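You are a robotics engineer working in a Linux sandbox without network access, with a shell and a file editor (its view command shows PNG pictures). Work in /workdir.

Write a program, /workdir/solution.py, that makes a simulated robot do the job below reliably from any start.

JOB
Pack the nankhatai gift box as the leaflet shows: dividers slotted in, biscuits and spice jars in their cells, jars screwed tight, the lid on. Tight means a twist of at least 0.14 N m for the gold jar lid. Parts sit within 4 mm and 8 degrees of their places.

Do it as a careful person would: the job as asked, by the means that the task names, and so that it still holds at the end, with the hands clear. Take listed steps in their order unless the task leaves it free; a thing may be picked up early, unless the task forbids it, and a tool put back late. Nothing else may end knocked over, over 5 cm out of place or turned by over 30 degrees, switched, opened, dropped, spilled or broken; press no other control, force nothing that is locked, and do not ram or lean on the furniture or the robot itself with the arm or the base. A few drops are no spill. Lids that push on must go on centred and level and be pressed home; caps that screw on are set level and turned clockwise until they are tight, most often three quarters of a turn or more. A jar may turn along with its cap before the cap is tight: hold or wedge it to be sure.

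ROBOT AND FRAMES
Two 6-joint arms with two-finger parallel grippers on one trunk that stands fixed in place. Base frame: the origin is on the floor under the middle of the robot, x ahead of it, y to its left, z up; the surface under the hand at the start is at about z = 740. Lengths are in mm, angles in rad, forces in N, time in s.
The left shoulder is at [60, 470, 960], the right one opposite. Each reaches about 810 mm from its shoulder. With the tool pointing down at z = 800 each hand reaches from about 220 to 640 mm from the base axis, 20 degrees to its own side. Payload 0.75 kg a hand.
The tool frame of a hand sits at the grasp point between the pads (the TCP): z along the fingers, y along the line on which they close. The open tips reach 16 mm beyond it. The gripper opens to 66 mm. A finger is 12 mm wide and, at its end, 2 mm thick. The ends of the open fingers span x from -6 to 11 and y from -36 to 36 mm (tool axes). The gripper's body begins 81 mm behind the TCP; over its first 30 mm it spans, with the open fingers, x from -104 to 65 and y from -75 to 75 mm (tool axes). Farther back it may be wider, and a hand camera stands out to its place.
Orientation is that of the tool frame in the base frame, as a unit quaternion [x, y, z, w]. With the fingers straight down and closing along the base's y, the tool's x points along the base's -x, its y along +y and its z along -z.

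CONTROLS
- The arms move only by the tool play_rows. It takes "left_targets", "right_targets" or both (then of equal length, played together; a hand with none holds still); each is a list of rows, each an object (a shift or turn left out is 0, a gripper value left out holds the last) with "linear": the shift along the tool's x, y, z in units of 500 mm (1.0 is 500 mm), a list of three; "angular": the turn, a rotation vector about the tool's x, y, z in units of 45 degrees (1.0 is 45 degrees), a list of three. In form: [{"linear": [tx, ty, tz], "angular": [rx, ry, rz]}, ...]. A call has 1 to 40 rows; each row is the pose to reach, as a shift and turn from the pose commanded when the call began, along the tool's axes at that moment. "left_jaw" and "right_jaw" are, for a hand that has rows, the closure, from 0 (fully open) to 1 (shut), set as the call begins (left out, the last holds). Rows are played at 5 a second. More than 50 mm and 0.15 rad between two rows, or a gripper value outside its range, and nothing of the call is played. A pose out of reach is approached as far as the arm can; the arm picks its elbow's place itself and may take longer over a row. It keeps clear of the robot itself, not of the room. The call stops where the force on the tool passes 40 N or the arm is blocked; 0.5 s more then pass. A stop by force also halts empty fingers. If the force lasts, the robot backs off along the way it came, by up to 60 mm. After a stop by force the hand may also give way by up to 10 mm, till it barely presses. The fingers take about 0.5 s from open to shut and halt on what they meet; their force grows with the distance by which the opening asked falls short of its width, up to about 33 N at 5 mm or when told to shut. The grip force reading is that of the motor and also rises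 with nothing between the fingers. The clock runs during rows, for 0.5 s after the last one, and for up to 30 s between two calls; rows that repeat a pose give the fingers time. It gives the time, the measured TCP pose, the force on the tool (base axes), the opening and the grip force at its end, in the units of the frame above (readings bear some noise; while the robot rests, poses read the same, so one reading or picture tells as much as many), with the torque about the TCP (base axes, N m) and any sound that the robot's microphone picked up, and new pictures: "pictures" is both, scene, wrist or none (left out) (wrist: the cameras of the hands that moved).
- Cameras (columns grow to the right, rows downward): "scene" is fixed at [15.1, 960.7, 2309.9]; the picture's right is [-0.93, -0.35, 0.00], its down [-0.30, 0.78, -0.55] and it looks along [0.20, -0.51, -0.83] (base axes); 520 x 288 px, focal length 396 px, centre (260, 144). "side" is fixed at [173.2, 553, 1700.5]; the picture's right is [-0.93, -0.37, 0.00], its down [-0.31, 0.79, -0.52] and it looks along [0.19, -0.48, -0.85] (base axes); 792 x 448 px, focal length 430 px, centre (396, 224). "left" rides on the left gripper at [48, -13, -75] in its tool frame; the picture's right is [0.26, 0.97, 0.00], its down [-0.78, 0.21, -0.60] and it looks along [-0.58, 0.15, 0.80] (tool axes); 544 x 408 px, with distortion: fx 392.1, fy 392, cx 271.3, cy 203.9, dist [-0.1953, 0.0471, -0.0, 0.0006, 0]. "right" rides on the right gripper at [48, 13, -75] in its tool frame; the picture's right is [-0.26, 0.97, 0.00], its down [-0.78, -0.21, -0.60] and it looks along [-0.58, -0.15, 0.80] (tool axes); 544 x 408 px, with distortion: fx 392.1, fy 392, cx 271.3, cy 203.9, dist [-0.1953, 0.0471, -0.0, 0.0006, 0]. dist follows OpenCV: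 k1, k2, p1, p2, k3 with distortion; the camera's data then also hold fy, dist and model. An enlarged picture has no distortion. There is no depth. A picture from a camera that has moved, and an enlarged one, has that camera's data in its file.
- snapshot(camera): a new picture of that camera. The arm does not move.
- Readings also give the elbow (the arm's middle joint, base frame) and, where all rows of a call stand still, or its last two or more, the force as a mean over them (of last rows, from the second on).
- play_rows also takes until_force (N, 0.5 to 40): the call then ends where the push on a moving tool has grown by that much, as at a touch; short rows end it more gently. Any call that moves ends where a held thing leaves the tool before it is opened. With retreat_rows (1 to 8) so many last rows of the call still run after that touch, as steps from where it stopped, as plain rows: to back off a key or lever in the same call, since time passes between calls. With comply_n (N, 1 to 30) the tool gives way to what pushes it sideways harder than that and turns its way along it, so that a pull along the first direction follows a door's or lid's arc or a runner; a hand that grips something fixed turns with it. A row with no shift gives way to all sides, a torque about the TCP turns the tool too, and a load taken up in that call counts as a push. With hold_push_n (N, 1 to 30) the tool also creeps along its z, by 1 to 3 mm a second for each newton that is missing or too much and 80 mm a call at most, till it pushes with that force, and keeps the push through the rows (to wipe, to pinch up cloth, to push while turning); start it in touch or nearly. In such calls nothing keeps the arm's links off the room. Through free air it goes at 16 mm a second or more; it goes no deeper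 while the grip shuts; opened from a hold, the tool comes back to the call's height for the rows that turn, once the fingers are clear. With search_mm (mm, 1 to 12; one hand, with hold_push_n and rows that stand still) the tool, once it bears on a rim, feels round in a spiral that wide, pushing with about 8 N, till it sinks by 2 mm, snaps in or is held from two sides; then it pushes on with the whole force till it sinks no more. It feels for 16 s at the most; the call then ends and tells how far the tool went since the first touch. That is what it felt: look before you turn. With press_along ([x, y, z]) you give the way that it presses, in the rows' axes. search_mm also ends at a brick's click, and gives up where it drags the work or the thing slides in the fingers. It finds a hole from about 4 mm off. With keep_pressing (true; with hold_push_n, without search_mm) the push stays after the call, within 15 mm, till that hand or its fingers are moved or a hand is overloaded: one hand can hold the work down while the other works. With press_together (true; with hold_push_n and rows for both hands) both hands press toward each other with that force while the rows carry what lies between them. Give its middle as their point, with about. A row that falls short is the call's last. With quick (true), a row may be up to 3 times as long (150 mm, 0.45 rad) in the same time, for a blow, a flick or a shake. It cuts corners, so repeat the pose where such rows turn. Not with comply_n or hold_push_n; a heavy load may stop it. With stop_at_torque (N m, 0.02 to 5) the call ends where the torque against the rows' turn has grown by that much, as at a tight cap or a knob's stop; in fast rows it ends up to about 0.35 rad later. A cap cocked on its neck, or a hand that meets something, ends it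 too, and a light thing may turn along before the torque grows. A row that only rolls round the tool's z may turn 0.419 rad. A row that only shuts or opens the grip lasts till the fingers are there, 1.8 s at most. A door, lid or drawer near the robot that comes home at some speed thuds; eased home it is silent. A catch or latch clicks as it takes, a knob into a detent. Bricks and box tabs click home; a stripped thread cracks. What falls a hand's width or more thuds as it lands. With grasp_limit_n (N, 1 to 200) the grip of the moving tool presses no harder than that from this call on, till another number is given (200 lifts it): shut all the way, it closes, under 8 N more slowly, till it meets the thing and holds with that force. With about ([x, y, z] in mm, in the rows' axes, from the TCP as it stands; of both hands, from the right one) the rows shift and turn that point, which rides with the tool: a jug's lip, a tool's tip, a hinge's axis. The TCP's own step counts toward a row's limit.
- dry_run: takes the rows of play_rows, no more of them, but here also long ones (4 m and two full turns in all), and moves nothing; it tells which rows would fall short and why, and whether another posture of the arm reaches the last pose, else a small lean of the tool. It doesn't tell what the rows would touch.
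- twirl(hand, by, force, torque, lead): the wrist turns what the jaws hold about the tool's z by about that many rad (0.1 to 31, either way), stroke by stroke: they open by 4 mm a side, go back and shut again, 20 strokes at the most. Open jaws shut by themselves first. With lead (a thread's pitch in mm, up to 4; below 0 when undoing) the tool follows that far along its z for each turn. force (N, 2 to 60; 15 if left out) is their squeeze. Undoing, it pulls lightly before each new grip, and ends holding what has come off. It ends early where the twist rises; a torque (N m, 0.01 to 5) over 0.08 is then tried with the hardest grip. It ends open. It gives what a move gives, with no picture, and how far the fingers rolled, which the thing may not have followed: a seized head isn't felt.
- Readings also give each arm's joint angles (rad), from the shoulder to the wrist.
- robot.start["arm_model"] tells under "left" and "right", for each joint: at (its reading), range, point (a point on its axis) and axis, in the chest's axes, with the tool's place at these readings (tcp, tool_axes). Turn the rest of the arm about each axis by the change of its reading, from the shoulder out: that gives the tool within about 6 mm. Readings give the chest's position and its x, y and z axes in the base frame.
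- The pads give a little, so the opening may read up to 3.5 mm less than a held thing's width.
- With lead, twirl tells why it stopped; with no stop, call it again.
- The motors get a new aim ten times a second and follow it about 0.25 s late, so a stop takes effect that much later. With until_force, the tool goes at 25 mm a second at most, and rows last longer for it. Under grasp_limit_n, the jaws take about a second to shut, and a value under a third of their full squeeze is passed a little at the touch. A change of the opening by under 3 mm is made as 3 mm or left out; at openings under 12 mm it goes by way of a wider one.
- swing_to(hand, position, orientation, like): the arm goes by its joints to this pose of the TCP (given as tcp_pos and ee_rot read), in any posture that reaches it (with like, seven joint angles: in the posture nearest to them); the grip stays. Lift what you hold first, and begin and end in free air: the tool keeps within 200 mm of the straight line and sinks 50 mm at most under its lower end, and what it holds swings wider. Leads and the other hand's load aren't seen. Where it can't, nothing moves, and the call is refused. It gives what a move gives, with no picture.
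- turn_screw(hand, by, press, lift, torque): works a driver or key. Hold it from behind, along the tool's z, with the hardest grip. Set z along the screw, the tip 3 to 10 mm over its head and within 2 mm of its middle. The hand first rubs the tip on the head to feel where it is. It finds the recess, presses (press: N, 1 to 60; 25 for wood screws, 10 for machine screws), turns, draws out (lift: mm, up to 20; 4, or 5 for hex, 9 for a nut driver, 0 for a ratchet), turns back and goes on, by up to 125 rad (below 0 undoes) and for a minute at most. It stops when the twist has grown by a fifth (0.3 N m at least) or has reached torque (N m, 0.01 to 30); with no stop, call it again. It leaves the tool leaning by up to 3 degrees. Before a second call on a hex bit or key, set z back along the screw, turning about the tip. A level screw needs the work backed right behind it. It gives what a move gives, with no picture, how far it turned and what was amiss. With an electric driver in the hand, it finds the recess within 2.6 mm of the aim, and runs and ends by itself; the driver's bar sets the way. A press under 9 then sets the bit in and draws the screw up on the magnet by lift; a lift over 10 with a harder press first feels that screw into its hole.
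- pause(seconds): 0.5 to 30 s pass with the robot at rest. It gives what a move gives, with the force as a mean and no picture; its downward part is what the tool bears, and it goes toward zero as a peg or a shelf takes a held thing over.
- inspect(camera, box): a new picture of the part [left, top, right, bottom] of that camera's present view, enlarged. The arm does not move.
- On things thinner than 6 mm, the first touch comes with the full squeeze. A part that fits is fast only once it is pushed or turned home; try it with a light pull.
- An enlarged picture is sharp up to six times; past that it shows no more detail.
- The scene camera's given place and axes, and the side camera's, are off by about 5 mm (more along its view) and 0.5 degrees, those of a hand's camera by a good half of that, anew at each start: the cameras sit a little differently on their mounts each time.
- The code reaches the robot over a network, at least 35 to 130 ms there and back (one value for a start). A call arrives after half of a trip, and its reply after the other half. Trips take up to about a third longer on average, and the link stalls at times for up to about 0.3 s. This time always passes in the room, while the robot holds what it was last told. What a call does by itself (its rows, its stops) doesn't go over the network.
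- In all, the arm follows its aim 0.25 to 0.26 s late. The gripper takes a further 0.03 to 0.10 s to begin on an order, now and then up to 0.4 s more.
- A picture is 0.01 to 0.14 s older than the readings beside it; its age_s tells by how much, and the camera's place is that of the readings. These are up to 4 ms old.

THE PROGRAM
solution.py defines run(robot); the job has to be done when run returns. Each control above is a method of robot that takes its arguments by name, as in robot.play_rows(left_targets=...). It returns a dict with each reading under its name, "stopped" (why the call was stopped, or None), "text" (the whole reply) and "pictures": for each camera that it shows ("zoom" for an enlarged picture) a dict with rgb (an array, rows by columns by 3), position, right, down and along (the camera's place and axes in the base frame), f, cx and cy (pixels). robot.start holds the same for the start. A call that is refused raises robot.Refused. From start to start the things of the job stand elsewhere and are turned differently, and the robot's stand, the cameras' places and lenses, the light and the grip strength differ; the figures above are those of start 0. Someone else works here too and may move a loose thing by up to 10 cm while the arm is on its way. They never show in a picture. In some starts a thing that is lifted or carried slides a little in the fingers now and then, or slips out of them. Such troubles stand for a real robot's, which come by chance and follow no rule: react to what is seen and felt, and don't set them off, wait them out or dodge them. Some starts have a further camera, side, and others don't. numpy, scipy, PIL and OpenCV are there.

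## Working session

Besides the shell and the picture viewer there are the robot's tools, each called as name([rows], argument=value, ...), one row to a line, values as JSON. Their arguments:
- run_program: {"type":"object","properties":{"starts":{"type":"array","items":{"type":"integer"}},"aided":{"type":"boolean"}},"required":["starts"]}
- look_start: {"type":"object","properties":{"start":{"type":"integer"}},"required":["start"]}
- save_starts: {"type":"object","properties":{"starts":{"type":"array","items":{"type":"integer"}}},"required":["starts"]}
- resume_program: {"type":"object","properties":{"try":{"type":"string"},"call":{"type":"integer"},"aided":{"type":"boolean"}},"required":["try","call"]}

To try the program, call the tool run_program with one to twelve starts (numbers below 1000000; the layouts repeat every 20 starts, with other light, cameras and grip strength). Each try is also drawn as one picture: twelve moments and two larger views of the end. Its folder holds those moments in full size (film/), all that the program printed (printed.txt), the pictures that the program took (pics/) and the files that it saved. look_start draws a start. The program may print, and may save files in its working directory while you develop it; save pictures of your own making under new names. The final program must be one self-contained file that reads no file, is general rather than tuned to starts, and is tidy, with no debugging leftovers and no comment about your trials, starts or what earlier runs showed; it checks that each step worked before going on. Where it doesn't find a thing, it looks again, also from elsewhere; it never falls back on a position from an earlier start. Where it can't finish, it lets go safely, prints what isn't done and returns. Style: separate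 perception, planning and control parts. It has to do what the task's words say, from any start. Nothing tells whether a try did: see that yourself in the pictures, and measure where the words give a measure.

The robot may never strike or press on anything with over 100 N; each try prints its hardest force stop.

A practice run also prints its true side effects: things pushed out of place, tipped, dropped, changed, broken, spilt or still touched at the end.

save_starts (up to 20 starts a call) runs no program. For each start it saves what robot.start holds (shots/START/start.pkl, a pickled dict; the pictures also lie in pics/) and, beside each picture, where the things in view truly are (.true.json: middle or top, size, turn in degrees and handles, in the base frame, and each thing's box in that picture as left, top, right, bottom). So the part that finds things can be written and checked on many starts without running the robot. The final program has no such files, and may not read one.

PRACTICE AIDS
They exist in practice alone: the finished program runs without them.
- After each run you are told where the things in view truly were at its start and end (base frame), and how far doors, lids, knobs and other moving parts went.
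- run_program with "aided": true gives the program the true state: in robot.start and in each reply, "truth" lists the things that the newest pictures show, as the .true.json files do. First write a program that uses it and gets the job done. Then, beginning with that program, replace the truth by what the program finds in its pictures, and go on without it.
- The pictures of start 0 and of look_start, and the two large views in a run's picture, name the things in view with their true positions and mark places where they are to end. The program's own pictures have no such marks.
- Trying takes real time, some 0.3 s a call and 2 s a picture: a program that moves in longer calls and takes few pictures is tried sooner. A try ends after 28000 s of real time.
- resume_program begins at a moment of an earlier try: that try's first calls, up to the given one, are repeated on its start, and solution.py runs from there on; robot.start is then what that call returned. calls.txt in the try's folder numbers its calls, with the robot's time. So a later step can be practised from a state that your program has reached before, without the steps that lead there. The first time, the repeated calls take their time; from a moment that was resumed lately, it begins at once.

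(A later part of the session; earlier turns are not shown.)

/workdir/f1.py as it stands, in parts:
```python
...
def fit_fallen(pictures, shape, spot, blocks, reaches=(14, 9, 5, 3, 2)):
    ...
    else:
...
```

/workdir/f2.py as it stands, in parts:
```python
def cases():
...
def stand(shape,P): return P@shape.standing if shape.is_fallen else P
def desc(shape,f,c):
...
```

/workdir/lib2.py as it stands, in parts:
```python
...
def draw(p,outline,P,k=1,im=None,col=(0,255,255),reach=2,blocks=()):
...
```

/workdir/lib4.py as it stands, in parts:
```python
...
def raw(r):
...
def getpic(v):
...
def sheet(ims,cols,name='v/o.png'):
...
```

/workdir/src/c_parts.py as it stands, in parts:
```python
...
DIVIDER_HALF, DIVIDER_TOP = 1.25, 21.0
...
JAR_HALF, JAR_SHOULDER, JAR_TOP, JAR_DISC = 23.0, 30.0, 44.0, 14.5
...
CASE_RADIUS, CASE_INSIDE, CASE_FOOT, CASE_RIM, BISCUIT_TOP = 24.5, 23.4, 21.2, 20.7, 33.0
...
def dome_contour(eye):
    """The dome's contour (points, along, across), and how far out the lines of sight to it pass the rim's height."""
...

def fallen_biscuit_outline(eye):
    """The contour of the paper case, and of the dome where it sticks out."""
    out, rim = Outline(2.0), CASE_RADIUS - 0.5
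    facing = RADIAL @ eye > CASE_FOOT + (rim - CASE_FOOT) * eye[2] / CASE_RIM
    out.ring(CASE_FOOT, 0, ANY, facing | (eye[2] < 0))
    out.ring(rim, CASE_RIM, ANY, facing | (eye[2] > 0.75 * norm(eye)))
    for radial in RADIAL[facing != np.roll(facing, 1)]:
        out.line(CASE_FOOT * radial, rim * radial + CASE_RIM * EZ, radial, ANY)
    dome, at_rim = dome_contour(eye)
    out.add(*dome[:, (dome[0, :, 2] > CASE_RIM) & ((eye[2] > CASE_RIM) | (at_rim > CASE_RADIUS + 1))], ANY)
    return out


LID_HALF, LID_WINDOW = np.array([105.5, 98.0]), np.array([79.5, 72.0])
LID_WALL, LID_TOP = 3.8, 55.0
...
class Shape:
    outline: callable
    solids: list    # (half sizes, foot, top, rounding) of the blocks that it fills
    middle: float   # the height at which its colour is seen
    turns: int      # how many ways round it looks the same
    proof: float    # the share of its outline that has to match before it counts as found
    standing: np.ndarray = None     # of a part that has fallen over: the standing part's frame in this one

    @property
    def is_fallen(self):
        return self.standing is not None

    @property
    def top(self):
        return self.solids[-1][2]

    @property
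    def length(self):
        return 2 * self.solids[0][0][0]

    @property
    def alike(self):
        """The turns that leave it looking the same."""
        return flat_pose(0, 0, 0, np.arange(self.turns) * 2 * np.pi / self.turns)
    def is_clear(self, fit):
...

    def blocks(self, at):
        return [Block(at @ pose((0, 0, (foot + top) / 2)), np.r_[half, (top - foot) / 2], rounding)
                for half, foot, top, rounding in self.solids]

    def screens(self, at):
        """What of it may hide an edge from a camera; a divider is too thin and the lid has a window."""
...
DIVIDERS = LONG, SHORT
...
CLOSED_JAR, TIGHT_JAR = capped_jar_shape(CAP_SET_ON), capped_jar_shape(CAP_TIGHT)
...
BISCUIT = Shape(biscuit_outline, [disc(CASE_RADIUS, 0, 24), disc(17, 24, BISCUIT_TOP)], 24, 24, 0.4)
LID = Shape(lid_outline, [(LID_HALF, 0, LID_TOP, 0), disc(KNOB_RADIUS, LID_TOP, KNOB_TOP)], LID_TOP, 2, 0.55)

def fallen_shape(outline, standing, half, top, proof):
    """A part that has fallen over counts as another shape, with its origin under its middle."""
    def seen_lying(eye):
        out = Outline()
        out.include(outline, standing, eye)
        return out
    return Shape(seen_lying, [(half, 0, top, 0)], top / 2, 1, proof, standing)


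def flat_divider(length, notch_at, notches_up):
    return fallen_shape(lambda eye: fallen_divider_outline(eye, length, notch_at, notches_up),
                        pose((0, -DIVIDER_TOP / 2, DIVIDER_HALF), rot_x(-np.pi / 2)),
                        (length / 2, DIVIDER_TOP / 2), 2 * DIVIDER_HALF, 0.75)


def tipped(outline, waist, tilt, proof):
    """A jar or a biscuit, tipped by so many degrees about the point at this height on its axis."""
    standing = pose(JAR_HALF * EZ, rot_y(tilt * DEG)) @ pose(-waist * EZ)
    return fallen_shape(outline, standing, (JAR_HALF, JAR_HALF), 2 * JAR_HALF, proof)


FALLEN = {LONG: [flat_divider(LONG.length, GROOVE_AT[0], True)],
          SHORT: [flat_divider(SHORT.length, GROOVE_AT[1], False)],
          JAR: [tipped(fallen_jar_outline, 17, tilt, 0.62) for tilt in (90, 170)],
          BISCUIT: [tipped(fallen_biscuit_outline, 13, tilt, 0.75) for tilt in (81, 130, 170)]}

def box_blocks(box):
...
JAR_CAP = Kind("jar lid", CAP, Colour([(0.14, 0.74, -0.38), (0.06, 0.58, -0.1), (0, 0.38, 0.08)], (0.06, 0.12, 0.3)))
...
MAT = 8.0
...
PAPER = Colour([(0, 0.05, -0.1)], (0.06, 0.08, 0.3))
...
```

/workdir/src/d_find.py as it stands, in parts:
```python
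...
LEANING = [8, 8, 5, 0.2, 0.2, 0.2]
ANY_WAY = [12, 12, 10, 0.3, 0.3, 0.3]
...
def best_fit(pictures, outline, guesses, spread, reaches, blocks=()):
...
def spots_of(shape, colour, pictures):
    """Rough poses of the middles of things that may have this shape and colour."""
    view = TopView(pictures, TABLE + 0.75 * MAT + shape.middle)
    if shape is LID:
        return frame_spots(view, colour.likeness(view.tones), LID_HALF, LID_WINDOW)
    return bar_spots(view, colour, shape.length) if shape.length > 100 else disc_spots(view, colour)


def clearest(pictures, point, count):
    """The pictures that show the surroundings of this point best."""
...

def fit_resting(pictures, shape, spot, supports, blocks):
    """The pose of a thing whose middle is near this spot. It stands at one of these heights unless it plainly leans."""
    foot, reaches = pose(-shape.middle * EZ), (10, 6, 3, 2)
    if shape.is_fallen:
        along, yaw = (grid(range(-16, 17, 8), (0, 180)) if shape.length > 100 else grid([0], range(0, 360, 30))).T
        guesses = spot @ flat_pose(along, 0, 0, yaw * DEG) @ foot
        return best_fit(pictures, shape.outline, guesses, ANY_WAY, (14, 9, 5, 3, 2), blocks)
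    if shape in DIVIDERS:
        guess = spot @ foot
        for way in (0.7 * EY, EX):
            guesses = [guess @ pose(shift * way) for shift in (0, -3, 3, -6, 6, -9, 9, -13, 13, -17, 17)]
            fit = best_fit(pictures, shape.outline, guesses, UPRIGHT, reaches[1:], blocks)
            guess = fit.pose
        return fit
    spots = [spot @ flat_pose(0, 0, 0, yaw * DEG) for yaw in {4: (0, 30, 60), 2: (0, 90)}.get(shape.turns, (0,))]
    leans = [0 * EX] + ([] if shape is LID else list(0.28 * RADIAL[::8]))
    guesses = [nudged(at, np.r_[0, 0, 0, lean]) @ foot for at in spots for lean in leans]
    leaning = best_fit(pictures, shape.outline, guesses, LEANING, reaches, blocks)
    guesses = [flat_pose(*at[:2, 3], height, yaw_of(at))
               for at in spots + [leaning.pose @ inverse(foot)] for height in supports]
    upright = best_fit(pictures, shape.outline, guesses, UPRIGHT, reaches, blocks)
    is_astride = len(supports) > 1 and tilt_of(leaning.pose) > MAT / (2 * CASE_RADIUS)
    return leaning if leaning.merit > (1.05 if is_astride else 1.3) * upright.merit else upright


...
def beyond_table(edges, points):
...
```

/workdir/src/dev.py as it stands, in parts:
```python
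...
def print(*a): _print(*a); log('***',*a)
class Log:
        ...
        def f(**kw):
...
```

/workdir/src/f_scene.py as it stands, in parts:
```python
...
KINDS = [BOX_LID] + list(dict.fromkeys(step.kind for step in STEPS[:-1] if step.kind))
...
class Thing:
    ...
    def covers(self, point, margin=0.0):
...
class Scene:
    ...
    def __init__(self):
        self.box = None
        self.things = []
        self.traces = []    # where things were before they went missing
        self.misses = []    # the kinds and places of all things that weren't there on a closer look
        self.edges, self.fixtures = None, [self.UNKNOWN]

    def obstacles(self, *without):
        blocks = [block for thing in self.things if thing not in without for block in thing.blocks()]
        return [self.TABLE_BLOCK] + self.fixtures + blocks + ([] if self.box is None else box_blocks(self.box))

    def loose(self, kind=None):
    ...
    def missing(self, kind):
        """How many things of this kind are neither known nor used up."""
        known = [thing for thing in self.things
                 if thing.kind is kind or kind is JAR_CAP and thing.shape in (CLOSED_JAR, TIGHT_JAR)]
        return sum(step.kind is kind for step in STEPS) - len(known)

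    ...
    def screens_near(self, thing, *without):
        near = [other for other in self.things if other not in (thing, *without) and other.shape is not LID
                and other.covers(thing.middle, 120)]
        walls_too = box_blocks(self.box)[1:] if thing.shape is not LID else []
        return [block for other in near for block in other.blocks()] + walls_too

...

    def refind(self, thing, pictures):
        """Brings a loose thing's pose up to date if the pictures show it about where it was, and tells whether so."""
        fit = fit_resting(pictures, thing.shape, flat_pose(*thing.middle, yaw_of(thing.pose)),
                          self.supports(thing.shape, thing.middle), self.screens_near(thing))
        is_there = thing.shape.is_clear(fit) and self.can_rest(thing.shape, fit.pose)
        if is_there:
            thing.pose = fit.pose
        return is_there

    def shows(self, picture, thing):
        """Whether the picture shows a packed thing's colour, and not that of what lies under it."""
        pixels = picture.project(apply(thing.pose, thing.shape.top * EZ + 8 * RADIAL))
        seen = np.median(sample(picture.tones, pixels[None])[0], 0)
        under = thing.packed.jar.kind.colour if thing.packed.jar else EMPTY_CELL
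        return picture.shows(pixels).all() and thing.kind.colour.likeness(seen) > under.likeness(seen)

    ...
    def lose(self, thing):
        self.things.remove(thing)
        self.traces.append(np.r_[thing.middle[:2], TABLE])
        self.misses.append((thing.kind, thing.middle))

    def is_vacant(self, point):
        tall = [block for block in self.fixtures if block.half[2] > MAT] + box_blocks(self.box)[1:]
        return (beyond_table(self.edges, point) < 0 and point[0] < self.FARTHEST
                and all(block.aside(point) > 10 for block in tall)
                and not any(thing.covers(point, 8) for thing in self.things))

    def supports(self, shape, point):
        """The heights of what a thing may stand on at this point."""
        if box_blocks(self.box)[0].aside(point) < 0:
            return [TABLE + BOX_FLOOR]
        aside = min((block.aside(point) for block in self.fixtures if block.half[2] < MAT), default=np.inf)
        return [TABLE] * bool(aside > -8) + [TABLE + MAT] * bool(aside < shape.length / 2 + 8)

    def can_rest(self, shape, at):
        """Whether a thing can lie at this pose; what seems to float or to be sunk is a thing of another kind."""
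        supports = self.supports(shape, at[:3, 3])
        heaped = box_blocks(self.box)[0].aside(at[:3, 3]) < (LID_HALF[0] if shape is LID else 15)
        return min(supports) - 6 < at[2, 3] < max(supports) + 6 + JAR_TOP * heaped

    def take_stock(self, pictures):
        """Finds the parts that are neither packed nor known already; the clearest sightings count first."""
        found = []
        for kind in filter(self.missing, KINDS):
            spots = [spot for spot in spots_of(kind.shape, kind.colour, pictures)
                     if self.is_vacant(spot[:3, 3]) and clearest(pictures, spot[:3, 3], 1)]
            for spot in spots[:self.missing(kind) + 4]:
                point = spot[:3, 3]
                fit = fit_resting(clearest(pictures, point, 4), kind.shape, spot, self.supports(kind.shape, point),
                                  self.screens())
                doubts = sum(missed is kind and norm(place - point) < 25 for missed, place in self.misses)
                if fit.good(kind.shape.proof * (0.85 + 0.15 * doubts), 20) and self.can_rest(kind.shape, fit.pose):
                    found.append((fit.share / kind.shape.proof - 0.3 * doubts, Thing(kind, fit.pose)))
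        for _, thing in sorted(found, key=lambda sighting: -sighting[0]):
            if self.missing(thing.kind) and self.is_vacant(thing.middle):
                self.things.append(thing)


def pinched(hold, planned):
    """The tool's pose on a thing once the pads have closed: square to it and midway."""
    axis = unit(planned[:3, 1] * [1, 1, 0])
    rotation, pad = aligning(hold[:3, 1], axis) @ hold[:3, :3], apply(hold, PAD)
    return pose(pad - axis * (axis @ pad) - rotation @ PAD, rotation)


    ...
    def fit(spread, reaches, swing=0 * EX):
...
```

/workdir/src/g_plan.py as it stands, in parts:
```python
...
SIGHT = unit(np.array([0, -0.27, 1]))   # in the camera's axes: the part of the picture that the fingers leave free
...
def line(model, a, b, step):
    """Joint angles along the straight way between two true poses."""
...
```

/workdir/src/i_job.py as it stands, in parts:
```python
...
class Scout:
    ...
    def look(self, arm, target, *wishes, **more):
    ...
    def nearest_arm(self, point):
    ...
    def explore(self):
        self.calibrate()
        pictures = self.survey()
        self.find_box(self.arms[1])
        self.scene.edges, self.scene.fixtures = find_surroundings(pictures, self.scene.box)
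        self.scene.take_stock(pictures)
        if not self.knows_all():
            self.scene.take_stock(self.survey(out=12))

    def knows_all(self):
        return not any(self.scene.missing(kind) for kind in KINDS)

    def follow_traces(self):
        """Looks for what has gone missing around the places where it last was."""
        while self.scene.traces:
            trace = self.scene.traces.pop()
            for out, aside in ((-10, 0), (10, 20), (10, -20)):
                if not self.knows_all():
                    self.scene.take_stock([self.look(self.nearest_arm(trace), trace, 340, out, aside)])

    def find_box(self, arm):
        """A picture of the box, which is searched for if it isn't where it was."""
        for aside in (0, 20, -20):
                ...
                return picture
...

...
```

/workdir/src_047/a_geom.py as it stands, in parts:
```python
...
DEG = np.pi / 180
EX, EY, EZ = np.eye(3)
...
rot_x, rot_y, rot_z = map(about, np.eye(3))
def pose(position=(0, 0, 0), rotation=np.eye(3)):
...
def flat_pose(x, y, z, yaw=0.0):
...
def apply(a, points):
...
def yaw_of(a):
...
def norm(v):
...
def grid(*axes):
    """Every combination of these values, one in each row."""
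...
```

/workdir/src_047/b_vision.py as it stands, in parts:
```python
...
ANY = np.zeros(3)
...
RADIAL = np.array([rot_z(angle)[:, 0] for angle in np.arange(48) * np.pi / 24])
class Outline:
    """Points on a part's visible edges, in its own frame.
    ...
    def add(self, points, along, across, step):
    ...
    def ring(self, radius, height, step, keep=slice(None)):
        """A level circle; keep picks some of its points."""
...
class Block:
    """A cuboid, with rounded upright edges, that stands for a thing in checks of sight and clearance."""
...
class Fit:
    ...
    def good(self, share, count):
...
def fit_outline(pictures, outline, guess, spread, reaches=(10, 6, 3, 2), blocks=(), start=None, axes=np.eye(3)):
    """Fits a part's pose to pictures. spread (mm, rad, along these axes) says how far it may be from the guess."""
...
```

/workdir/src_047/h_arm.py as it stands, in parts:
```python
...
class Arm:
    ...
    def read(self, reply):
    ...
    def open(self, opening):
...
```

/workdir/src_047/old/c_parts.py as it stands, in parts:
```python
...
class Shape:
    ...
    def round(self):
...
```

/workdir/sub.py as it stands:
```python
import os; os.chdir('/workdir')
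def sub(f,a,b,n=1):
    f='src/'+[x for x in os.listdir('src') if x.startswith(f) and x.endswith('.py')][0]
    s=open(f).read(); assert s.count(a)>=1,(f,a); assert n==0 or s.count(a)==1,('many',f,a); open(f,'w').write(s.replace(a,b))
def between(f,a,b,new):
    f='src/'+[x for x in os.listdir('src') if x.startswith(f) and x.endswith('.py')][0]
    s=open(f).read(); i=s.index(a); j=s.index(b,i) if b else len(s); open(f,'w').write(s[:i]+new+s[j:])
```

```bash
cd /workdir; cat > e13.py <<'E'
from sub import *
between('c_','def fallen_biscuit_outline(eye):','LID_HALF, LID_WINDOW =','''def fallen_biscuit_outline(eye):
    """The contour of the paper case, out to the crests of its pleats, and of the dome where it sticks out."""
    out, foot, height = Outline(2.0), CASE_FOOT + 0.5, CASE_RIM - 1.5
    facing = RADIAL @ eye > foot + (CASE_RADIUS - foot) * eye[2] / height
    out.ring(foot, 0, ANY, facing | (eye[2] < 0))
    out.ring(CASE_RADIUS, height, ANY, facing | (eye[2] > 0.75 * norm(eye)))
    for radial in RADIAL[facing != np.roll(facing, 1)]:
        out.line(foot * radial, CASE_RADIUS * radial + height * EZ, radial, ANY)
    dome, at_rim = dome_contour(eye)
    out.add(*dome[:, (dome[0, :, 2] > height) & ((eye[2] > height) | (at_rim > CASE_RADIUS + 1))], ANY)
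    return out


''')
between('d_','    if shape.is_fallen:\n','    if shape in DIVIDERS:','''    if shape.is_fallen:
        return fit_fallen(pictures, shape, spot @ foot, blocks)
''')
sub('d_','def fit_resting(','''def fit_fallen(pictures, shape, guess, blocks):
    """The pose of a part that lies about here, any way round. A divider may slope down from something."""
    reaches, along, yaw = (14, 9, 5, 3, 2), 0, np.arange(0, 360, 30)
    if shape.length > 100:
        slopes = np.arange(-2, 3) * 0.2
        guesses = guess @ pose(np.outer(abs(slopes) * shape.length / 2, EZ), rot_y(slopes))
        guess = max((fit_outline(pictures, shape.outline, at, ANY_WAY, reaches, blocks) for at in guesses),
                    key=lambda fit: fit.merit).pose
        along, yaw = grid(range(-40, 41, 8), (0, 180)).T
    return best_fit(pictures, shape.outline, guess @ flat_pose(along, 0, 0, yaw * DEG), ANY_WAY, reaches, blocks)


def fit_resting(''')
sub('c_','for tilt in (81, 130, 170)','for tilt in (80, 125, 168)')
E
python3 e13.py; python3 t86.py
cat > t89.py <<'E'
from t53 import *
exec(open('f2.py').read())
for r in sys.argv[1:]:
    R=raw(r); ns=[n for n,v in R.items() if v[1].endswith('survey')][:18]; P=[getpic(R[n]) for n in ns]; sc=getpic(R[ns[-1]+3]).scene; print(r)
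    for t in sc.things:
        if t.shape not in FALLEN: continue
        ps=clearest(P,t.middle,3); s=flat_pose(*t.middle,yaw_of(t.pose)); b=sc.screens_near(t)
        print('  %-17s'%t.kind.name,['%d/%d=%.2f'%(f.matched,f.seen,f.share) for f in [fit_resting(ps,sh,s,sc.supports(sh,t.middle),b) for sh in [t.shape]+FALLEN[t.shape]]],flush=True)
E
python3 t89.py 046_start203 046_start211
```

```text
75 pistachio jar 160
   spot off [-7.  4. -5.]
   far  ['61/245=0.25 o20 t0 z755', '97/160=0.61 o11 t123 z755', '141/159=0.89 o13 t161 z753']
   near ['54/244=0.22 o20 t0 z753', '96/181=0.53 o12 t118 z757', '136/158=0.86 o13 t161 z754']
84 clove jar 90
   spot off [6. 0. 6.]
   far  ['109/234=0.47 o14 t0 z739', '112/188=0.60 o4 t98 z740', '84/153=0.55 o5 t170 z742']
   near ['71/246=0.29 o6 t14 z731', '130/168=0.77 o4 t89 z739', '83/151=0.55 o5 t174 z742']
93 saffron jar 90
   spot off [-9. 10.  6.]
   far  ['78/250=0.31 o19 t0 z740', '115/174=0.66 o16 t81 z740', '80/141=0.57 o15 t173 z744']
   near ['69/249=0.28 o15 t11 z730', '112/169=0.66 o16 t89 z739', '61/148=0.41 o15 t174 z742']
102 short divider 90
   spot off [-15.    3.    1.2]
   far  ['79/276=0.29 o9 t0 z732', '246/246=1.00 o15 t93 z745']
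   near ['71/288=0.25 o8 t0 z731', '252/258=0.98 o15 t94 z745']
111 short divider 98
   spot off [-9.   4.  -5.8]
   far  ['81/229=0.35 o23 t0 z729', '220/239=0.92 o11 t90 z750']
   near ['105/233=0.45 o22 t0 z732', '187/215=0.87 o10 t92 z750']
120 rose biscuit 80
   spot off [-2.  6.  6.]
   far  ['82/284=0.29 o13 t20 z732', '255/271=0.94 o11 t80 z740', '185/306=0.60 o12 t116 z740', '162/294=0.55 o13 t146 z740']
   near ['55/254=0.22 o10 t17 z736', '227/261=0.87 o11 t79 z743', '129/305=0.42 o11 t116 z742', '117/278=0.42 o13 t154 z739']
129 cardamom biscuit 80
   spot off [-19.   7.   0.]
   far  ['86/220=0.39 o19 t21 z757', '284/315=0.90 o13 t80 z747', '134/289=0.46 o22 t94 z753', '131/283=0.46 o15 t173 z748']
   near ['58/249=0.23 o12 t28 z747', '228/275=0.83 o12 t79 z753', '123/310=0.40 o13 t124 z744', '125/283=0.44 o12 t162 z746']
138 cardamom biscuit 80
   spot off [-9.  6. -2.]
   far  ['112/279=0.40 o5 t23 z746', '242/291=0.83 o4 t79 z748', '214/293=0.73 o3 t114 z750', '143/268=0.53 o17 t149 z737']
   near ['60/251=0.24 o5 t22 z748', '219/287=0.76 o4 t79 z754', '153/295=0.52 o4 t116 z748', '117/277=0.42 o4 t170 z747']
147 rose biscuit 80
   spot off [-7.  9.  6.]
   far  ['82/229=0.36 o13 t21 z745', '268/289=0.93 o9 t80 z741', '204/281=0.73 o11 t114 z739', '183/294=0.62 o9 t148 z744']
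   near ['78/256=0.30 o12 t53 z750', '241/314=0.77 o9 t80 z747', '154/278=0.55 o9 t116 z739', '138/281=0.49 o9 t173 z740']
156 cocoa biscuit 180
   spot off [-8. 16.  7.]
   far  ['119/226=0.53 o19 t12 z757', '178/275=0.65 o10 t62 z747', '241/273=0.88 o8 t178 z752', '253/274=0.92 o8 t178 z743']
   near ['82/229=0.36 o16 t0 z752', '135/270=0.50 o9 t62 z748', '134/263=0.51 o7 t130 z748', '217/268=0.81 o8 t178 z743']
165 cocoa biscuit 160
   spot off [-7.  2. 11.]
   far  ['72/270=0.27 o19 t31 z753', '201/316=0.64 o8 t58 z744', '233/283=0.82 o6 t161 z746', '237/282=0.84 o6 t161 z743']
   near ['50/237=0.21 o17 t0 z751', '112/289=0.39 o6 t61 z750', '202/284=0.71 o5 t161 z746', '213/282=0.76 o5 t161 z740']
174 long divider 67
   spot off [-9.   6.  -5.8]
   far  ['95/257=0.37 o14 t0 z736', '229/229=1.00 o13 t74 z751']
   near ['77/234=0.33 o15 t0 z735', '187/205=0.91 o13 t74 z751']
183 long divider 76
   spot off [ 19.  -10.  -34.8]
   far  ['51/303=0.17 o36 t0 z735', '240/243=0.99 o7 t71 z781']
   near ['45/279=0.16 o15 t0 z767', '265/274=0.97 o6 t74 z780']
134 rose biscuit 80
   spot off [8. 2. 0.]
   far  ['37/153=0.24 o9 t0 z747', '150/166=0.90 o6 t80 z748', '121/167=0.72 o7 t114 z747', '102/184=0.55 o6 t167 z747']
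   near ['56/275=0.20 o7 t21 z749', '242/311=0.78 o6 t78 z755', '131/320=0.41 o6 t116 z747', '100/276=0.36 o9 t155 z748']
66 short divider 115
   spot off [-13.    5.   -6.8]
   far  ['115/306=0.38 o11 t0 z732', '244/246=0.99 o14 t73 z752']
   near ['110/292=0.38 o14 t0 z743', '229/235=0.97 o15 t73 z754']
046_start203
  saffron jar       ['263/278=0.95', '111/172=0.65', '103/109=0.94']
  cardamom biscuit  ['124/169=0.73', '132/205=0.64', '151/194=0.78', '140/197=0.71']
  pistachio jar     ['219/256=0.86', '95/141=0.67', '97/107=0.91']
  rose biscuit      ['124/191=0.65', '105/180=0.58', '151/207=0.73', '151/194=0.78']
  cocoa biscuit     ['124/192=0.65', '121/180=0.67', '129/190=0.68', '145/198=0.73']
  long divider      ['266/271=0.98', '165/221=0.75']
  rose biscuit      ['121/186=0.65', '126/205=0.61', '111/194=0.57', '150/204=0.74']
  cardamom biscuit  ['169/262=0.65', '160/268=0.60', '166/305=0.54', '214/288=0.74']
  short divider     ['263/275=0.96', '158/230=0.69']
  cocoa biscuit     ['152/247=0.62', '171/254=0.67', '153/239=0.64', '164/245=0.67']
  long divider      ['280/301=0.93', '150/239=0.63']
  short divider     ['235/262=0.90', '192/231=0.83']
  clove jar         ['180/271=0.66', '97/170=0.57', '109/129=0.84']
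046_start211
  cardamom biscuit  ['167/246=0.68', '166/303=0.55', '144/279=0.52', '204/273=0.75']
  cocoa biscuit     ['117/168=0.70', '96/149=0.64', '134/181=0.74', '128/167=0.77']
  saffron jar       ['142/173=0.82', '101/166=0.61', '94/113=0.83']
  rose biscuit      ['140/225=0.62', '134/228=0.59', '176/269=0.65', '172/241=0.71']
  rose biscuit      ['166/261=0.64', '139/245=0.57', '145/283=0.51', '175/256=0.68']
  short divider     ['237/242=0.98', '146/197=0.74']
  cocoa biscuit     ['159/262=0.61', '160/270=0.59', '196/292=0.67', '206/290=0.71']
  cardamom biscuit  ['169/280=0.60', '152/269=0.57', '223/310=0.72', '183/287=0.64']
  pistachio jar     ['176/234=0.75', '90/162=0.56', '89/114=0.78']
  long divider      ['223/250=0.89', '131/199=0.66']
  short divider     ['174/217=0.80', '167/222=0.75']
  long divider      ['216/244=0.89', '162/218=0.74']
  clove jar         ['141/259=0.54', '90/180=0.50', '78/133=0.59']
```

```bash
cd /workdir; cat > t90.py <<'E'
from t53 import *
exec(open('f2.py').read())
if sys.argv[1]=='f':
  for n0,kind,c,tilt,far,near,sc in cases():
    blocks=[b for t in sc.things if not t.covers(c,5) for b in t.shape.screens(t.pose)]+box_blocks(sc.box)[1:]
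    shapes=[kind.shape]+FALLEN[kind.shape]; cols=[kind.colour]+[PAPER]*(kind.shape is BISCUIT)
    sp=[s for col in cols for s in spots_of(shapes[1],col,far)]; s=min(sp,key=lambda s:norm(s[:3,3]-c))
    fs=[fit_resting(far,sh,s,sc.supports(sh,c),blocks) for sh in shapes]
    k=int(np.argmax([f.share for f in fs])); c=apply(fs[k].pose,shapes[k].middle*EZ); s=flat_pose(*c,yaw_of(fs[k].pose))
    for P in ([near[0]],[near[2]]):
        fs=[fit_resting(P,sh,s,sc.supports(sh,c),blocks) for sh in shapes]; print(n0,kind.name[:8],[desc(sh,f,c) for sh,f in zip(shapes,fs)],flush=True)
else:
  for r in sys.argv[1:]:
    R=raw(r); print(r)
    for n,v in R.items():
        if not v[1].endswith('locate/look_closely') or n+1 not in R: continue
        p=getpic(v); sc=getpic(R[n+1]).scene; aim=p.camera[:3,3]+p.camera[:3,:3]@SIGHT*200
        t=min(sc.loose(),key=lambda t:norm(np.cross(t.middle-p.camera[:3,3],p.camera[:3,:3]@SIGHT)),default=None)
        if t is None or t.shape not in FALLEN: continue
        s=flat_pose(*t.middle,yaw_of(t.pose)); b=sc.screens_near(t)
        fs=[fit_resting([p],sh,s,sc.supports(sh,t.middle),b) for sh in [t.shape]+FALLEN[t.shape]]
        print('  %-17s'%t.kind.name,['%.2f'%f.share for f in fs],'margin %.2f'%(max(f.share for f in fs[1:])-fs[0].share),flush=True)
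E
python3 t90.py f > v/a.txt & python3 t90.py 046_start203 046_start211 046_start216 040_start172 > v/b.txt; wait; cat v/a.txt v/b.txt
```

```text
75 pistachi ['40/83=0.48 o26 t11 z767', '36/60=0.60 o3 t69 z752', '36/36=1.00 o1 t159 z753']
75 pistachi ['33/89=0.37 o11 t11 z751', '29/36=0.81 o3 t118 z758', '55/59=0.93 o1 t162 z753']
84 clove ja ['35/90=0.39 o3 t10 z731', '36/36=1.00 o3 t90 z740', '27/36=0.75 o14 t145 z729']
84 clove ja ['32/81=0.40 o4 t18 z733', '34/36=0.94 o7 t87 z744', '26/60=0.43 o7 t175 z746']
93 saffron  ['49/91=0.54 o23 t6 z750', '36/36=1.00 o2 t88 z738', '28/36=0.78 o3 t172 z741']
93 saffron  ['37/81=0.46 o7 t27 z727', '53/78=0.68 o6 t88 z736', '39/62=0.63 o4 t154 z745']
102 short di ['30/72=0.42 o15 t0 z732', '86/86=1.00 o1 t95 z744']
102 short di ['33/108=0.31 o7 t0 z732', '86/86=1.00 o1 t94 z744']
111 short di ['44/68=0.65 o19 t0 z737', '72/72=1.00 o2 t87 z752']
111 short di ['46/70=0.66 o19 t0 z737', '76/76=1.00 o8 t81 z757']
120 rose bis ['26/76=0.34 o6 t32 z738', '79/88=0.90 o1 t79 z741', '54/100=0.54 o6 t117 z735', '49/98=0.50 o3 t173 z742']
120 rose bis ['35/69=0.51 o7 t17 z743', '79/84=0.94 o1 t79 z740', '77/93=0.83 o7 t116 z736', '86/110=0.78 o7 t142 z747']
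129 cardamom ['18/73=0.25 o2 t0 z746', '76/87=0.87 o1 t79 z748', '45/105=0.43 o3 t120 z747', '49/92=0.53 o19 t163 z761']
129 cardamom ['26/88=0.30 o3 t30 z747', '65/90=0.72 o1 t80 z748', '60/97=0.62 o4 t111 z745', '56/93=0.60 o7 t154 z742']
138 cardamom ['24/89=0.27 o5 t0 z748', '75/89=0.84 o1 t79 z751', '71/96=0.74 o4 t116 z746', '54/108=0.50 o4 t169 z752']
138 cardamom ['21/71=0.30 o12 t30 z739', '75/88=0.85 o1 t80 z753', '53/101=0.52 o7 t116 z745', '33/65=0.51 o33 t167 z721']
147 rose bis ['36/78=0.46 o8 t26 z746', '83/114=0.73 o1 t79 z739', '71/93=0.76 o6 t116 z737', '62/92=0.67 o7 t157 z736']
147 rose bis ['24/72=0.33 o10 t21 z737', '76/87=0.87 o0 t80 z740', '72/92=0.78 o7 t109 z737', '64/92=0.70 o4 t165 z739']
156 cocoa bi ['43/96=0.45 o5 t19 z747', '56/86=0.65 o3 t58 z750', '75/105=0.71 o12 t161 z737', '82/92=0.89 o2 t178 z742']
156 cocoa bi ['44/96=0.46 o26 t33 z766', '69/114=0.61 o3 t64 z747', '63/96=0.66 o9 t142 z751', '85/92=0.92 o2 t178 z742']
165 cocoa bi ['45/96=0.47 o17 t18 z756', '60/115=0.52 o4 t49 z747', '71/93=0.76 o1 t167 z748', '84/101=0.83 o10 t169 z752']
165 cocoa bi ['50/88=0.57 o25 t32 z763', '66/115=0.57 o6 t69 z744', '63/96=0.66 o10 t142 z749', '79/92=0.86 o3 t161 z739']
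174 long div ['26/69=0.38 o19 t0 z739', '68/68=1.00 o1 t75 z752']
174 long div ['35/85=0.41 o5 t0 z740', '69/69=1.00 o2 t66 z752']
183 long div ['30/81=0.37 o15 t0 z768', '90/90=1.00 o1 t78 z782']
183 long div ['22/111=0.20 o5 t0 z765', '44/91=0.48 o39 t102 z804']
134 rose bis ['20/96=0.21 o3 t0 z746', '74/87=0.85 o0 t80 z747', '53/103=0.51 o2 t118 z744', '55/99=0.56 o4 t170 z751']
134 rose bis ['26/86=0.30 o5 t0 z747', '92/111=0.83 o2 t77 z749', '44/92=0.48 o5 t131 z748', '65/106=0.61 o15 t159 z758']
66 short di ['58/102=0.57 o3 t0 z739', '82/82=1.00 o1 t73 z753']
66 short di ['48/90=0.53 o2 t0 z741', '71/71=1.00 o1 t73 z752']
046_start203
  long divider      ['0.97', '0.76'] margin -0.22
  long divider      ['0.95', '0.77'] margin -0.19
  short divider     ['0.96', '0.64'] margin -0.32
  short divider     ['0.96', '0.90'] margin -0.06
  pistachio jar     ['0.90', '0.66', '1.00'] margin 0.10
  saffron jar       ['0.97', '0.86', '0.97'] margin 0.00
  clove jar         ['0.91', '0.83', '0.92'] margin 0.00
  cardamom biscuit  ['0.99', '0.61', '0.68', '0.94'] margin -0.05
  cocoa biscuit     ['0.86', '0.61', '0.63', '0.88'] margin 0.01
  rose biscuit      ['0.96', '0.66', '0.66', '0.81'] margin -0.15
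  cardamom biscuit  ['0.97', '0.64', '0.63', '0.87'] margin -0.10
  rose biscuit      ['0.97', '0.65', '0.64', '0.84'] margin -0.13
  cocoa biscuit     ['0.82', '0.59', '0.59', '0.90'] margin 0.08
046_start211
  long divider      ['0.95', '0.79'] margin -0.17
  long divider      ['0.95', '0.76'] margin -0.20
  short divider     ['0.96', '0.63'] margin -0.33
  short divider     ['0.96', '0.80'] margin -0.16
  pistachio jar     ['0.87', '0.70', '1.00'] margin 0.13
  saffron jar       ['0.99', '0.89', '1.00'] margin 0.01
  clove jar         ['0.77', '0.81', '0.89'] margin 0.12
  cocoa biscuit     ['0.77', '0.70', '0.68', '0.88'] margin 0.11
  rose biscuit      ['0.97', '0.69', '0.68', '0.92'] margin -0.05
  cardamom biscuit  ['0.97', '0.66', '0.67', '0.83'] margin -0.13
  rose biscuit      ['0.78', '0.66', '0.59', '0.83'] margin 0.05
  rose biscuit      ['0.92', '0.67', '0.74', '0.86'] margin -0.05
  rose biscuit      ['0.88', '0.67', '0.70', '0.86'] margin -0.01
  rose biscuit      ['0.92', '0.66', '0.66', '0.84'] margin -0.08
  rose biscuit      ['0.91', '0.66', '0.68', '0.86'] margin -0.05
  rose biscuit      ['0.93', '0.66', '0.72', '0.91'] margin -0.02
  cocoa biscuit     ['0.82', '0.59', '0.65', '0.90'] margin 0.07
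  cardamom biscuit  ['0.93', '0.69', '0.68', '0.86'] margin -0.06
046_start216
  long divider      ['0.95', '0.77'] margin -0.19
  long divider      ['0.96', '0.78'] margin -0.18
  short divider     ['0.96', '0.75'] margin -0.21
  short divider     ['0.96', '0.88'] margin -0.08
  clove jar         ['0.87', '0.83', '0.77'] margin -0.04
  saffron jar       ['0.88', '0.60', '1.00'] margin 0.12
  pistachio jar     ['0.98', '0.81', '0.92'] margin -0.06
  cardamom biscuit  ['0.90', '0.67', '0.63', '0.92'] margin 0.02
  rose biscuit      ['0.91', '0.67', '0.65', '0.93'] margin 0.02
  cocoa biscuit     ['0.88', '0.71', '0.64', '0.90'] margin 0.02
  cardamom biscuit  ['0.93', '0.67', '0.65', '0.79'] margin -0.13
  rose biscuit      ['0.89', '0.67', '0.66', '0.89'] margin 0.00
  cocoa biscuit     ['0.81', '0.61', '0.63', '0.90'] margin 0.08
  cardamom biscuit  ['0.63', '0.61', '0.69', '0.85'] margin 0.22
040_start172
  long divider      ['0.95', '0.74'] margin -0.22
  long divider      ['0.95', '0.79'] margin -0.17
  short divider     ['0.96', '0.73'] margin -0.23
  short divider     ['0.96', '0.82'] margin -0.15
  pistachio jar     ['0.97', '0.55', '1.00'] margin 0.03
  saffron jar       ['0.93', '0.86', '1.00'] margin 0.07
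  clove jar         ['0.90', '0.83', '0.89'] margin -0.01
  cocoa biscuit     ['0.86', '0.64', '0.71', '0.91'] margin 0.04
  cardamom biscuit  ['0.95', '0.66', '0.66', '0.86'] margin -0.09
  rose biscuit      ['0.99', '0.66', '0.64', '0.87'] margin -0.12
  rose biscuit      ['0.94', '0.65', '0.67', '0.90'] margin -0.04
  cardamom biscuit  ['0.95', '0.68', '0.62', '0.91'] margin -0.04
  cocoa biscuit     ['0.85', '0.67', '0.68', '0.90'] margin 0.05
  cocoa biscuit     ['0.70', '0.61', '0.63', '0.84'] margin 0.15
```

```bash
cd /workdir; cat > e14.py <<'E'
from sub import *
sub('c_','''def fallen_shape(outline, standing, half, top, proof):''','''def fallen_shape(outline, standing, half, top):''')
sub('c_','top / 2, 1, proof, standing)','top / 2, 1, 0.62, standing)')
sub('c_','2 * DIVIDER_HALF, 0.75)','2 * DIVIDER_HALF)')
sub('c_','def tipped(outline, waist, tilt, proof):','def tipped(outline, waist, tilt):')
sub('c_','2 * JAR_HALF, proof)','2 * JAR_HALF)')
sub('c_','17, tilt, 0.62)','17, tilt)'); sub('c_','13, tilt, 0.75)','13, tilt)')
sub('c_','''    @property
    def length(self):
        return 2 * self.solids[0][0][0]
''','''    @property
    def length(self):
        return 2 * self.solids[0][0][0]

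    @property
    def is_strip(self):
        return self.length > 10 * self.solids[0][0][1]
''')
sub('c_','''    def blocks(self, at):
        return [Block(at @''','''    def credit(self, fit):
        """The few and plain edges of a fallen part match much else too, so their share counts for less."""
        return fit.share - 0.25 * self.is_fallen

    def blocks(self, at):
        return [Block(at @''')
sub('d_','if shape.length > 100 else','if shape.is_strip else'); sub('d_','if shape.length > 100:','if shape.is_strip:')
# ---- scene
sub('f_','''        self.edges, self.fixtures = None, [self.UNKNOWN]

    def obstacles(self, *without):
        blocks = [block for thing in self.things if thing not in without for block in thing.blocks()]
''','''        self.upset = set()  # the kinds of which a thing may have fallen over
        self.hand = []      # the blocks of a hand that holds a part out to the other
        self.edges, self.fixtures = None, [self.UNKNOWN]

    def obstacles(self, *without):
        blocks = [block for thing in self.things if thing not in without for block in thing.blocks()] + self.hand
''')
sub('f_','for block in other.blocks()] + walls_too','for block in other.blocks()] + walls_too + self.hand')
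between('f_','    def refind(','    def shows(','''    def shapes_of(self, kind):
        return [kind.shape] + FALLEN.get(kind.shape, []) * (kind in self.upset)

    def refind(self, thing, pictures):
        """Brings a loose thing's pose up to date if the pictures show it about where it was, and tells whether so."""
        spot, found = flat_pose(*thing.middle, yaw_of(thing.pose)), []
        for shape in [thing.shape] if thing.is_capped else self.shapes_of(thing.kind):
            fit = fit_resting(pictures, shape, spot, self.supports(shape, thing.middle), self.screens_near(thing))
            if shape.is_clear(fit) and shape.credit(fit) > 0.4 and self.can_rest(shape, fit.pose):
                found.append((shape.credit(fit), shape, fit.pose))
        if found:
            _, thing.shape, thing.pose = max(found, key=lambda sighting: sighting[0])
        return bool(found)

''')
sub('f_','''    @property
    def play(self):''','''    @property
    def is_capped(self):
        return self.shape in (CLOSED_JAR, TIGHT_JAR)

    @property
    def play(self):''')
sub('f_','''        known = [thing for thing in self.things
                 if thing.kind is kind or kind is JAR_CAP and thing.shape in (CLOSED_JAR, TIGHT_JAR)]
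''','''        known = [thing for thing in self.things if thing.kind is kind or kind is JAR_CAP and thing.is_capped]
''')
between('f_','        self.misses.append((thing.kind','    def supports(','''        self.misses.append((thing.kind, thing.middle))
        self.upset.add(thing.kind)

    def is_vacant(self, point, shape):
        """Whether a thing may be found here. What has fallen may lie across walls and parts of another build."""
        tall = [block for block in self.fixtures if block.half[2] > MAT]
        tall += [] if shape.is_fallen else box_blocks(self.box)[1:]
        rivals = [thing for thing in self.things if not shape.is_fallen or thing.shape.is_strip == shape.is_strip]
        return (beyond_table(self.edges, point) < 0 and point[0] < self.FARTHEST
                and all(block.aside(point) > 10 for block in tall)
                and not any(thing.covers(point, 8) for thing in rivals))

''')
sub('f_','''        heaped = box_blocks(self.box)[0].aside(at[:3, 3]) < (LID_HALF[0] if shape is LID else 15)
''','''        heaped = shape.is_fallen or box_blocks(self.box)[0].aside(at[:3, 3]) < (LID_HALF[0] if shape is LID else 15)
''')
between('f_','    def take_stock(','def pinched(','''    def spots(self, kind, shape, pictures):
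        """The likeliest places of what is missing of this kind; a fallen biscuit may show only its paper case."""
        for colour in [kind.colour] + [PAPER] * (shape in FALLEN[BISCUIT]):
            spots = [spot for spot in spots_of(shape, colour, pictures)
                     if self.is_vacant(spot[:3, 3], shape) and clearest(pictures, spot[:3, 3], 1)]
            yield from spots[:self.missing(kind) + (7 if colour is PAPER else 4)]

    def take_stock(self, pictures):
        """Finds the parts that are neither packed nor known already; the clearest sightings count first."""
        found = []
        for kind in filter(self.missing, KINDS):
            for shape, spot in [(shape, spot) for shape in self.shapes_of(kind)
                                for spot in self.spots(kind, shape, pictures)]:
                point = spot[:3, 3]
                fit = fit_resting(clearest(pictures, point, 4), shape, spot, self.supports(shape, point),
                                  self.screens())
                doubts = sum(missed is kind and norm(place - point) < 25 for missed, place in self.misses)
                if fit.good(shape.proof * (0.85 + 0.15 * doubts), 20) and self.can_rest(shape, fit.pose):
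                    score = shape.credit(fit) / kind.shape.proof - 0.3 * doubts
                    found.append((score, Thing(kind, fit.pose, shape=shape)))
        for _, thing in sorted(found, key=lambda sighting: -sighting[0]):
            if self.missing(thing.kind) and self.is_vacant(thing.middle, thing.shape):
                self.things.append(thing)


''')
between('i_','''            for out, aside in ((-10, 0), (10, 20), (10, -20)):''','    def find_box(','''            if not self.knows_all():
                self.scene.take_stock([self.look(self.nearest_arm(trace), trace, 340, out, aside)
                                       for out, aside in ((-10, 0), (10, 20), (10, -20))])

''')
E
python3 e14.py
cat > t91.py <<'E'
from t53 import *
exec(open('f2.py').read())
for i,(n0,kind,c,tilt,far,near,sc) in enumerate(cases()):
    if i%2!=int(sys.argv[1]): continue
    sc.hand=[]; sc.upset={kind}; sc.misses=[]; sc.fixtures=[b for b in sc.fixtures if b.half[2] in (4,150)]
    sc.things=[t for t in sc.things if not (t.kind is kind and not t.packed and norm((t.middle-c)[:2])<60)]
    sc.missing=lambda k:int(k is kind and not any(t not in before for t in sc.things)); before=list(sc.things); t0=time.time()
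    sc.take_stock(far); new=[t for t in sc.things if t not in before]
    print(n0,kind.name,tilt,'%.0fs'%(time.time()-t0),[(t.shape.is_fallen,round(norm(t.middle-c)),round(np.arccos(np.clip(stand(t.shape,t.pose)[2,2],-1,1))/DEG)) for t in new],flush=True)
    # nothing there: what would be found instead?
    if new:
        before=list(sc.things); sc.take_stock(far); print('      false:',[(t.shape.is_fallen,round(norm(t.middle-c))) for t in sc.things if t not in before],flush=True)
E
python3 t91.py 0 > v/a.txt & python3 t91.py 1 > v/b.txt; wait; cat v/a.txt v/b.txt
```

```text
75 pistachio jar 160 2s [(True, 13, 161)]
      false: []
93 saffron jar 90 2s [(True, 16, 81)]
      false: []
111 short divider 98 10s [(True, 288, 54)]
      false: [(True, 11)]
129 cardamom biscuit 80 14s [(True, 13, 80)]
      false: [(True, 343)]
147 rose biscuit 80 8s [(True, 9, 80)]
      false: [(True, 215)]
165 cocoa biscuit 160 7s [(True, 266, 80)]
      false: [(True, 6)]
183 long divider 76 12s [(True, 7, 71)]
      false: []
66 short divider 115 16s [(False, 44, 0)]
      false: [(True, 278)]
84 clove jar 90 7s [(False, 307, 37)]
      false: [(False, 226)]
102 short divider 90 9s [(True, 15, 93)]
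      false: [(True, 294)]
120 rose biscuit 80 5s [(True, 11, 80)]
      false: []
138 cardamom biscuit 80 7s [(True, 4, 79)]
      false: [(True, 187)]
156 cocoa biscuit 180 14s [(True, 8, 178)]
      false: [(True, 81)]
174 long divider 67 11s [(True, 13, 74)]
      false: [(True, 212)]
134 rose biscuit 80 7s [(True, 6, 80)]
      false: []
```

```bash
cd /workdir; cat > t92.py <<'E'
from t53 import *
exec(open('f2.py').read()); ims=[]
for i,(n0,kind,c,tilt,far,near,sc) in enumerate(cases()):
    if n0 not in (84,66,102,174,156,138): continue
    sc.hand=[]; sc.upset={kind}; sc.misses=[]; sc.fixtures=[b for b in sc.fixtures if b.half[2] in (4,150)]
    sc.things=[t for t in sc.things if not (t.kind is kind and not t.packed and norm((t.middle-c)[:2])<60)]
    sc.missing=lambda k:int(k is kind and sum(t not in before for t in sc.things)<3); before=list(sc.things)
    sc.take_stock(far); new=[t for t in sc.things if t not in before]; im=None
    for t in new:
        f=fit_outline(clearest(far,t.middle,4),t.shape.outline,t.pose,LEANING,(2,),[b for o in before for b in o.shape.screens(o.pose)]); print(n0,kind.name,t.shape.is_fallen,desc(t.shape,f,c))
        im=draw(far[0],t.shape.outline,t.pose,1,im,(0,255,0))
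    ims.append(im)
sheet(ims,3)
E
python3 t92.py
```

```text
Traceback (most recent call last):
  File "/workdir/t92.py", line 10, in <module>
    f=fit_outline(clearest(far,t.middle,4),t.shape.outline,t.pose,LEANING,(2,),[b for o in before for b in o.shape.screens(o.pose)]); print(n0,kind.name,t.shape.is_fallen,desc(t.shape,f,c))
  File "<string>", line 377, in fit_outline
ValueError: not enough values to unpack (expected 3, got 0)
```

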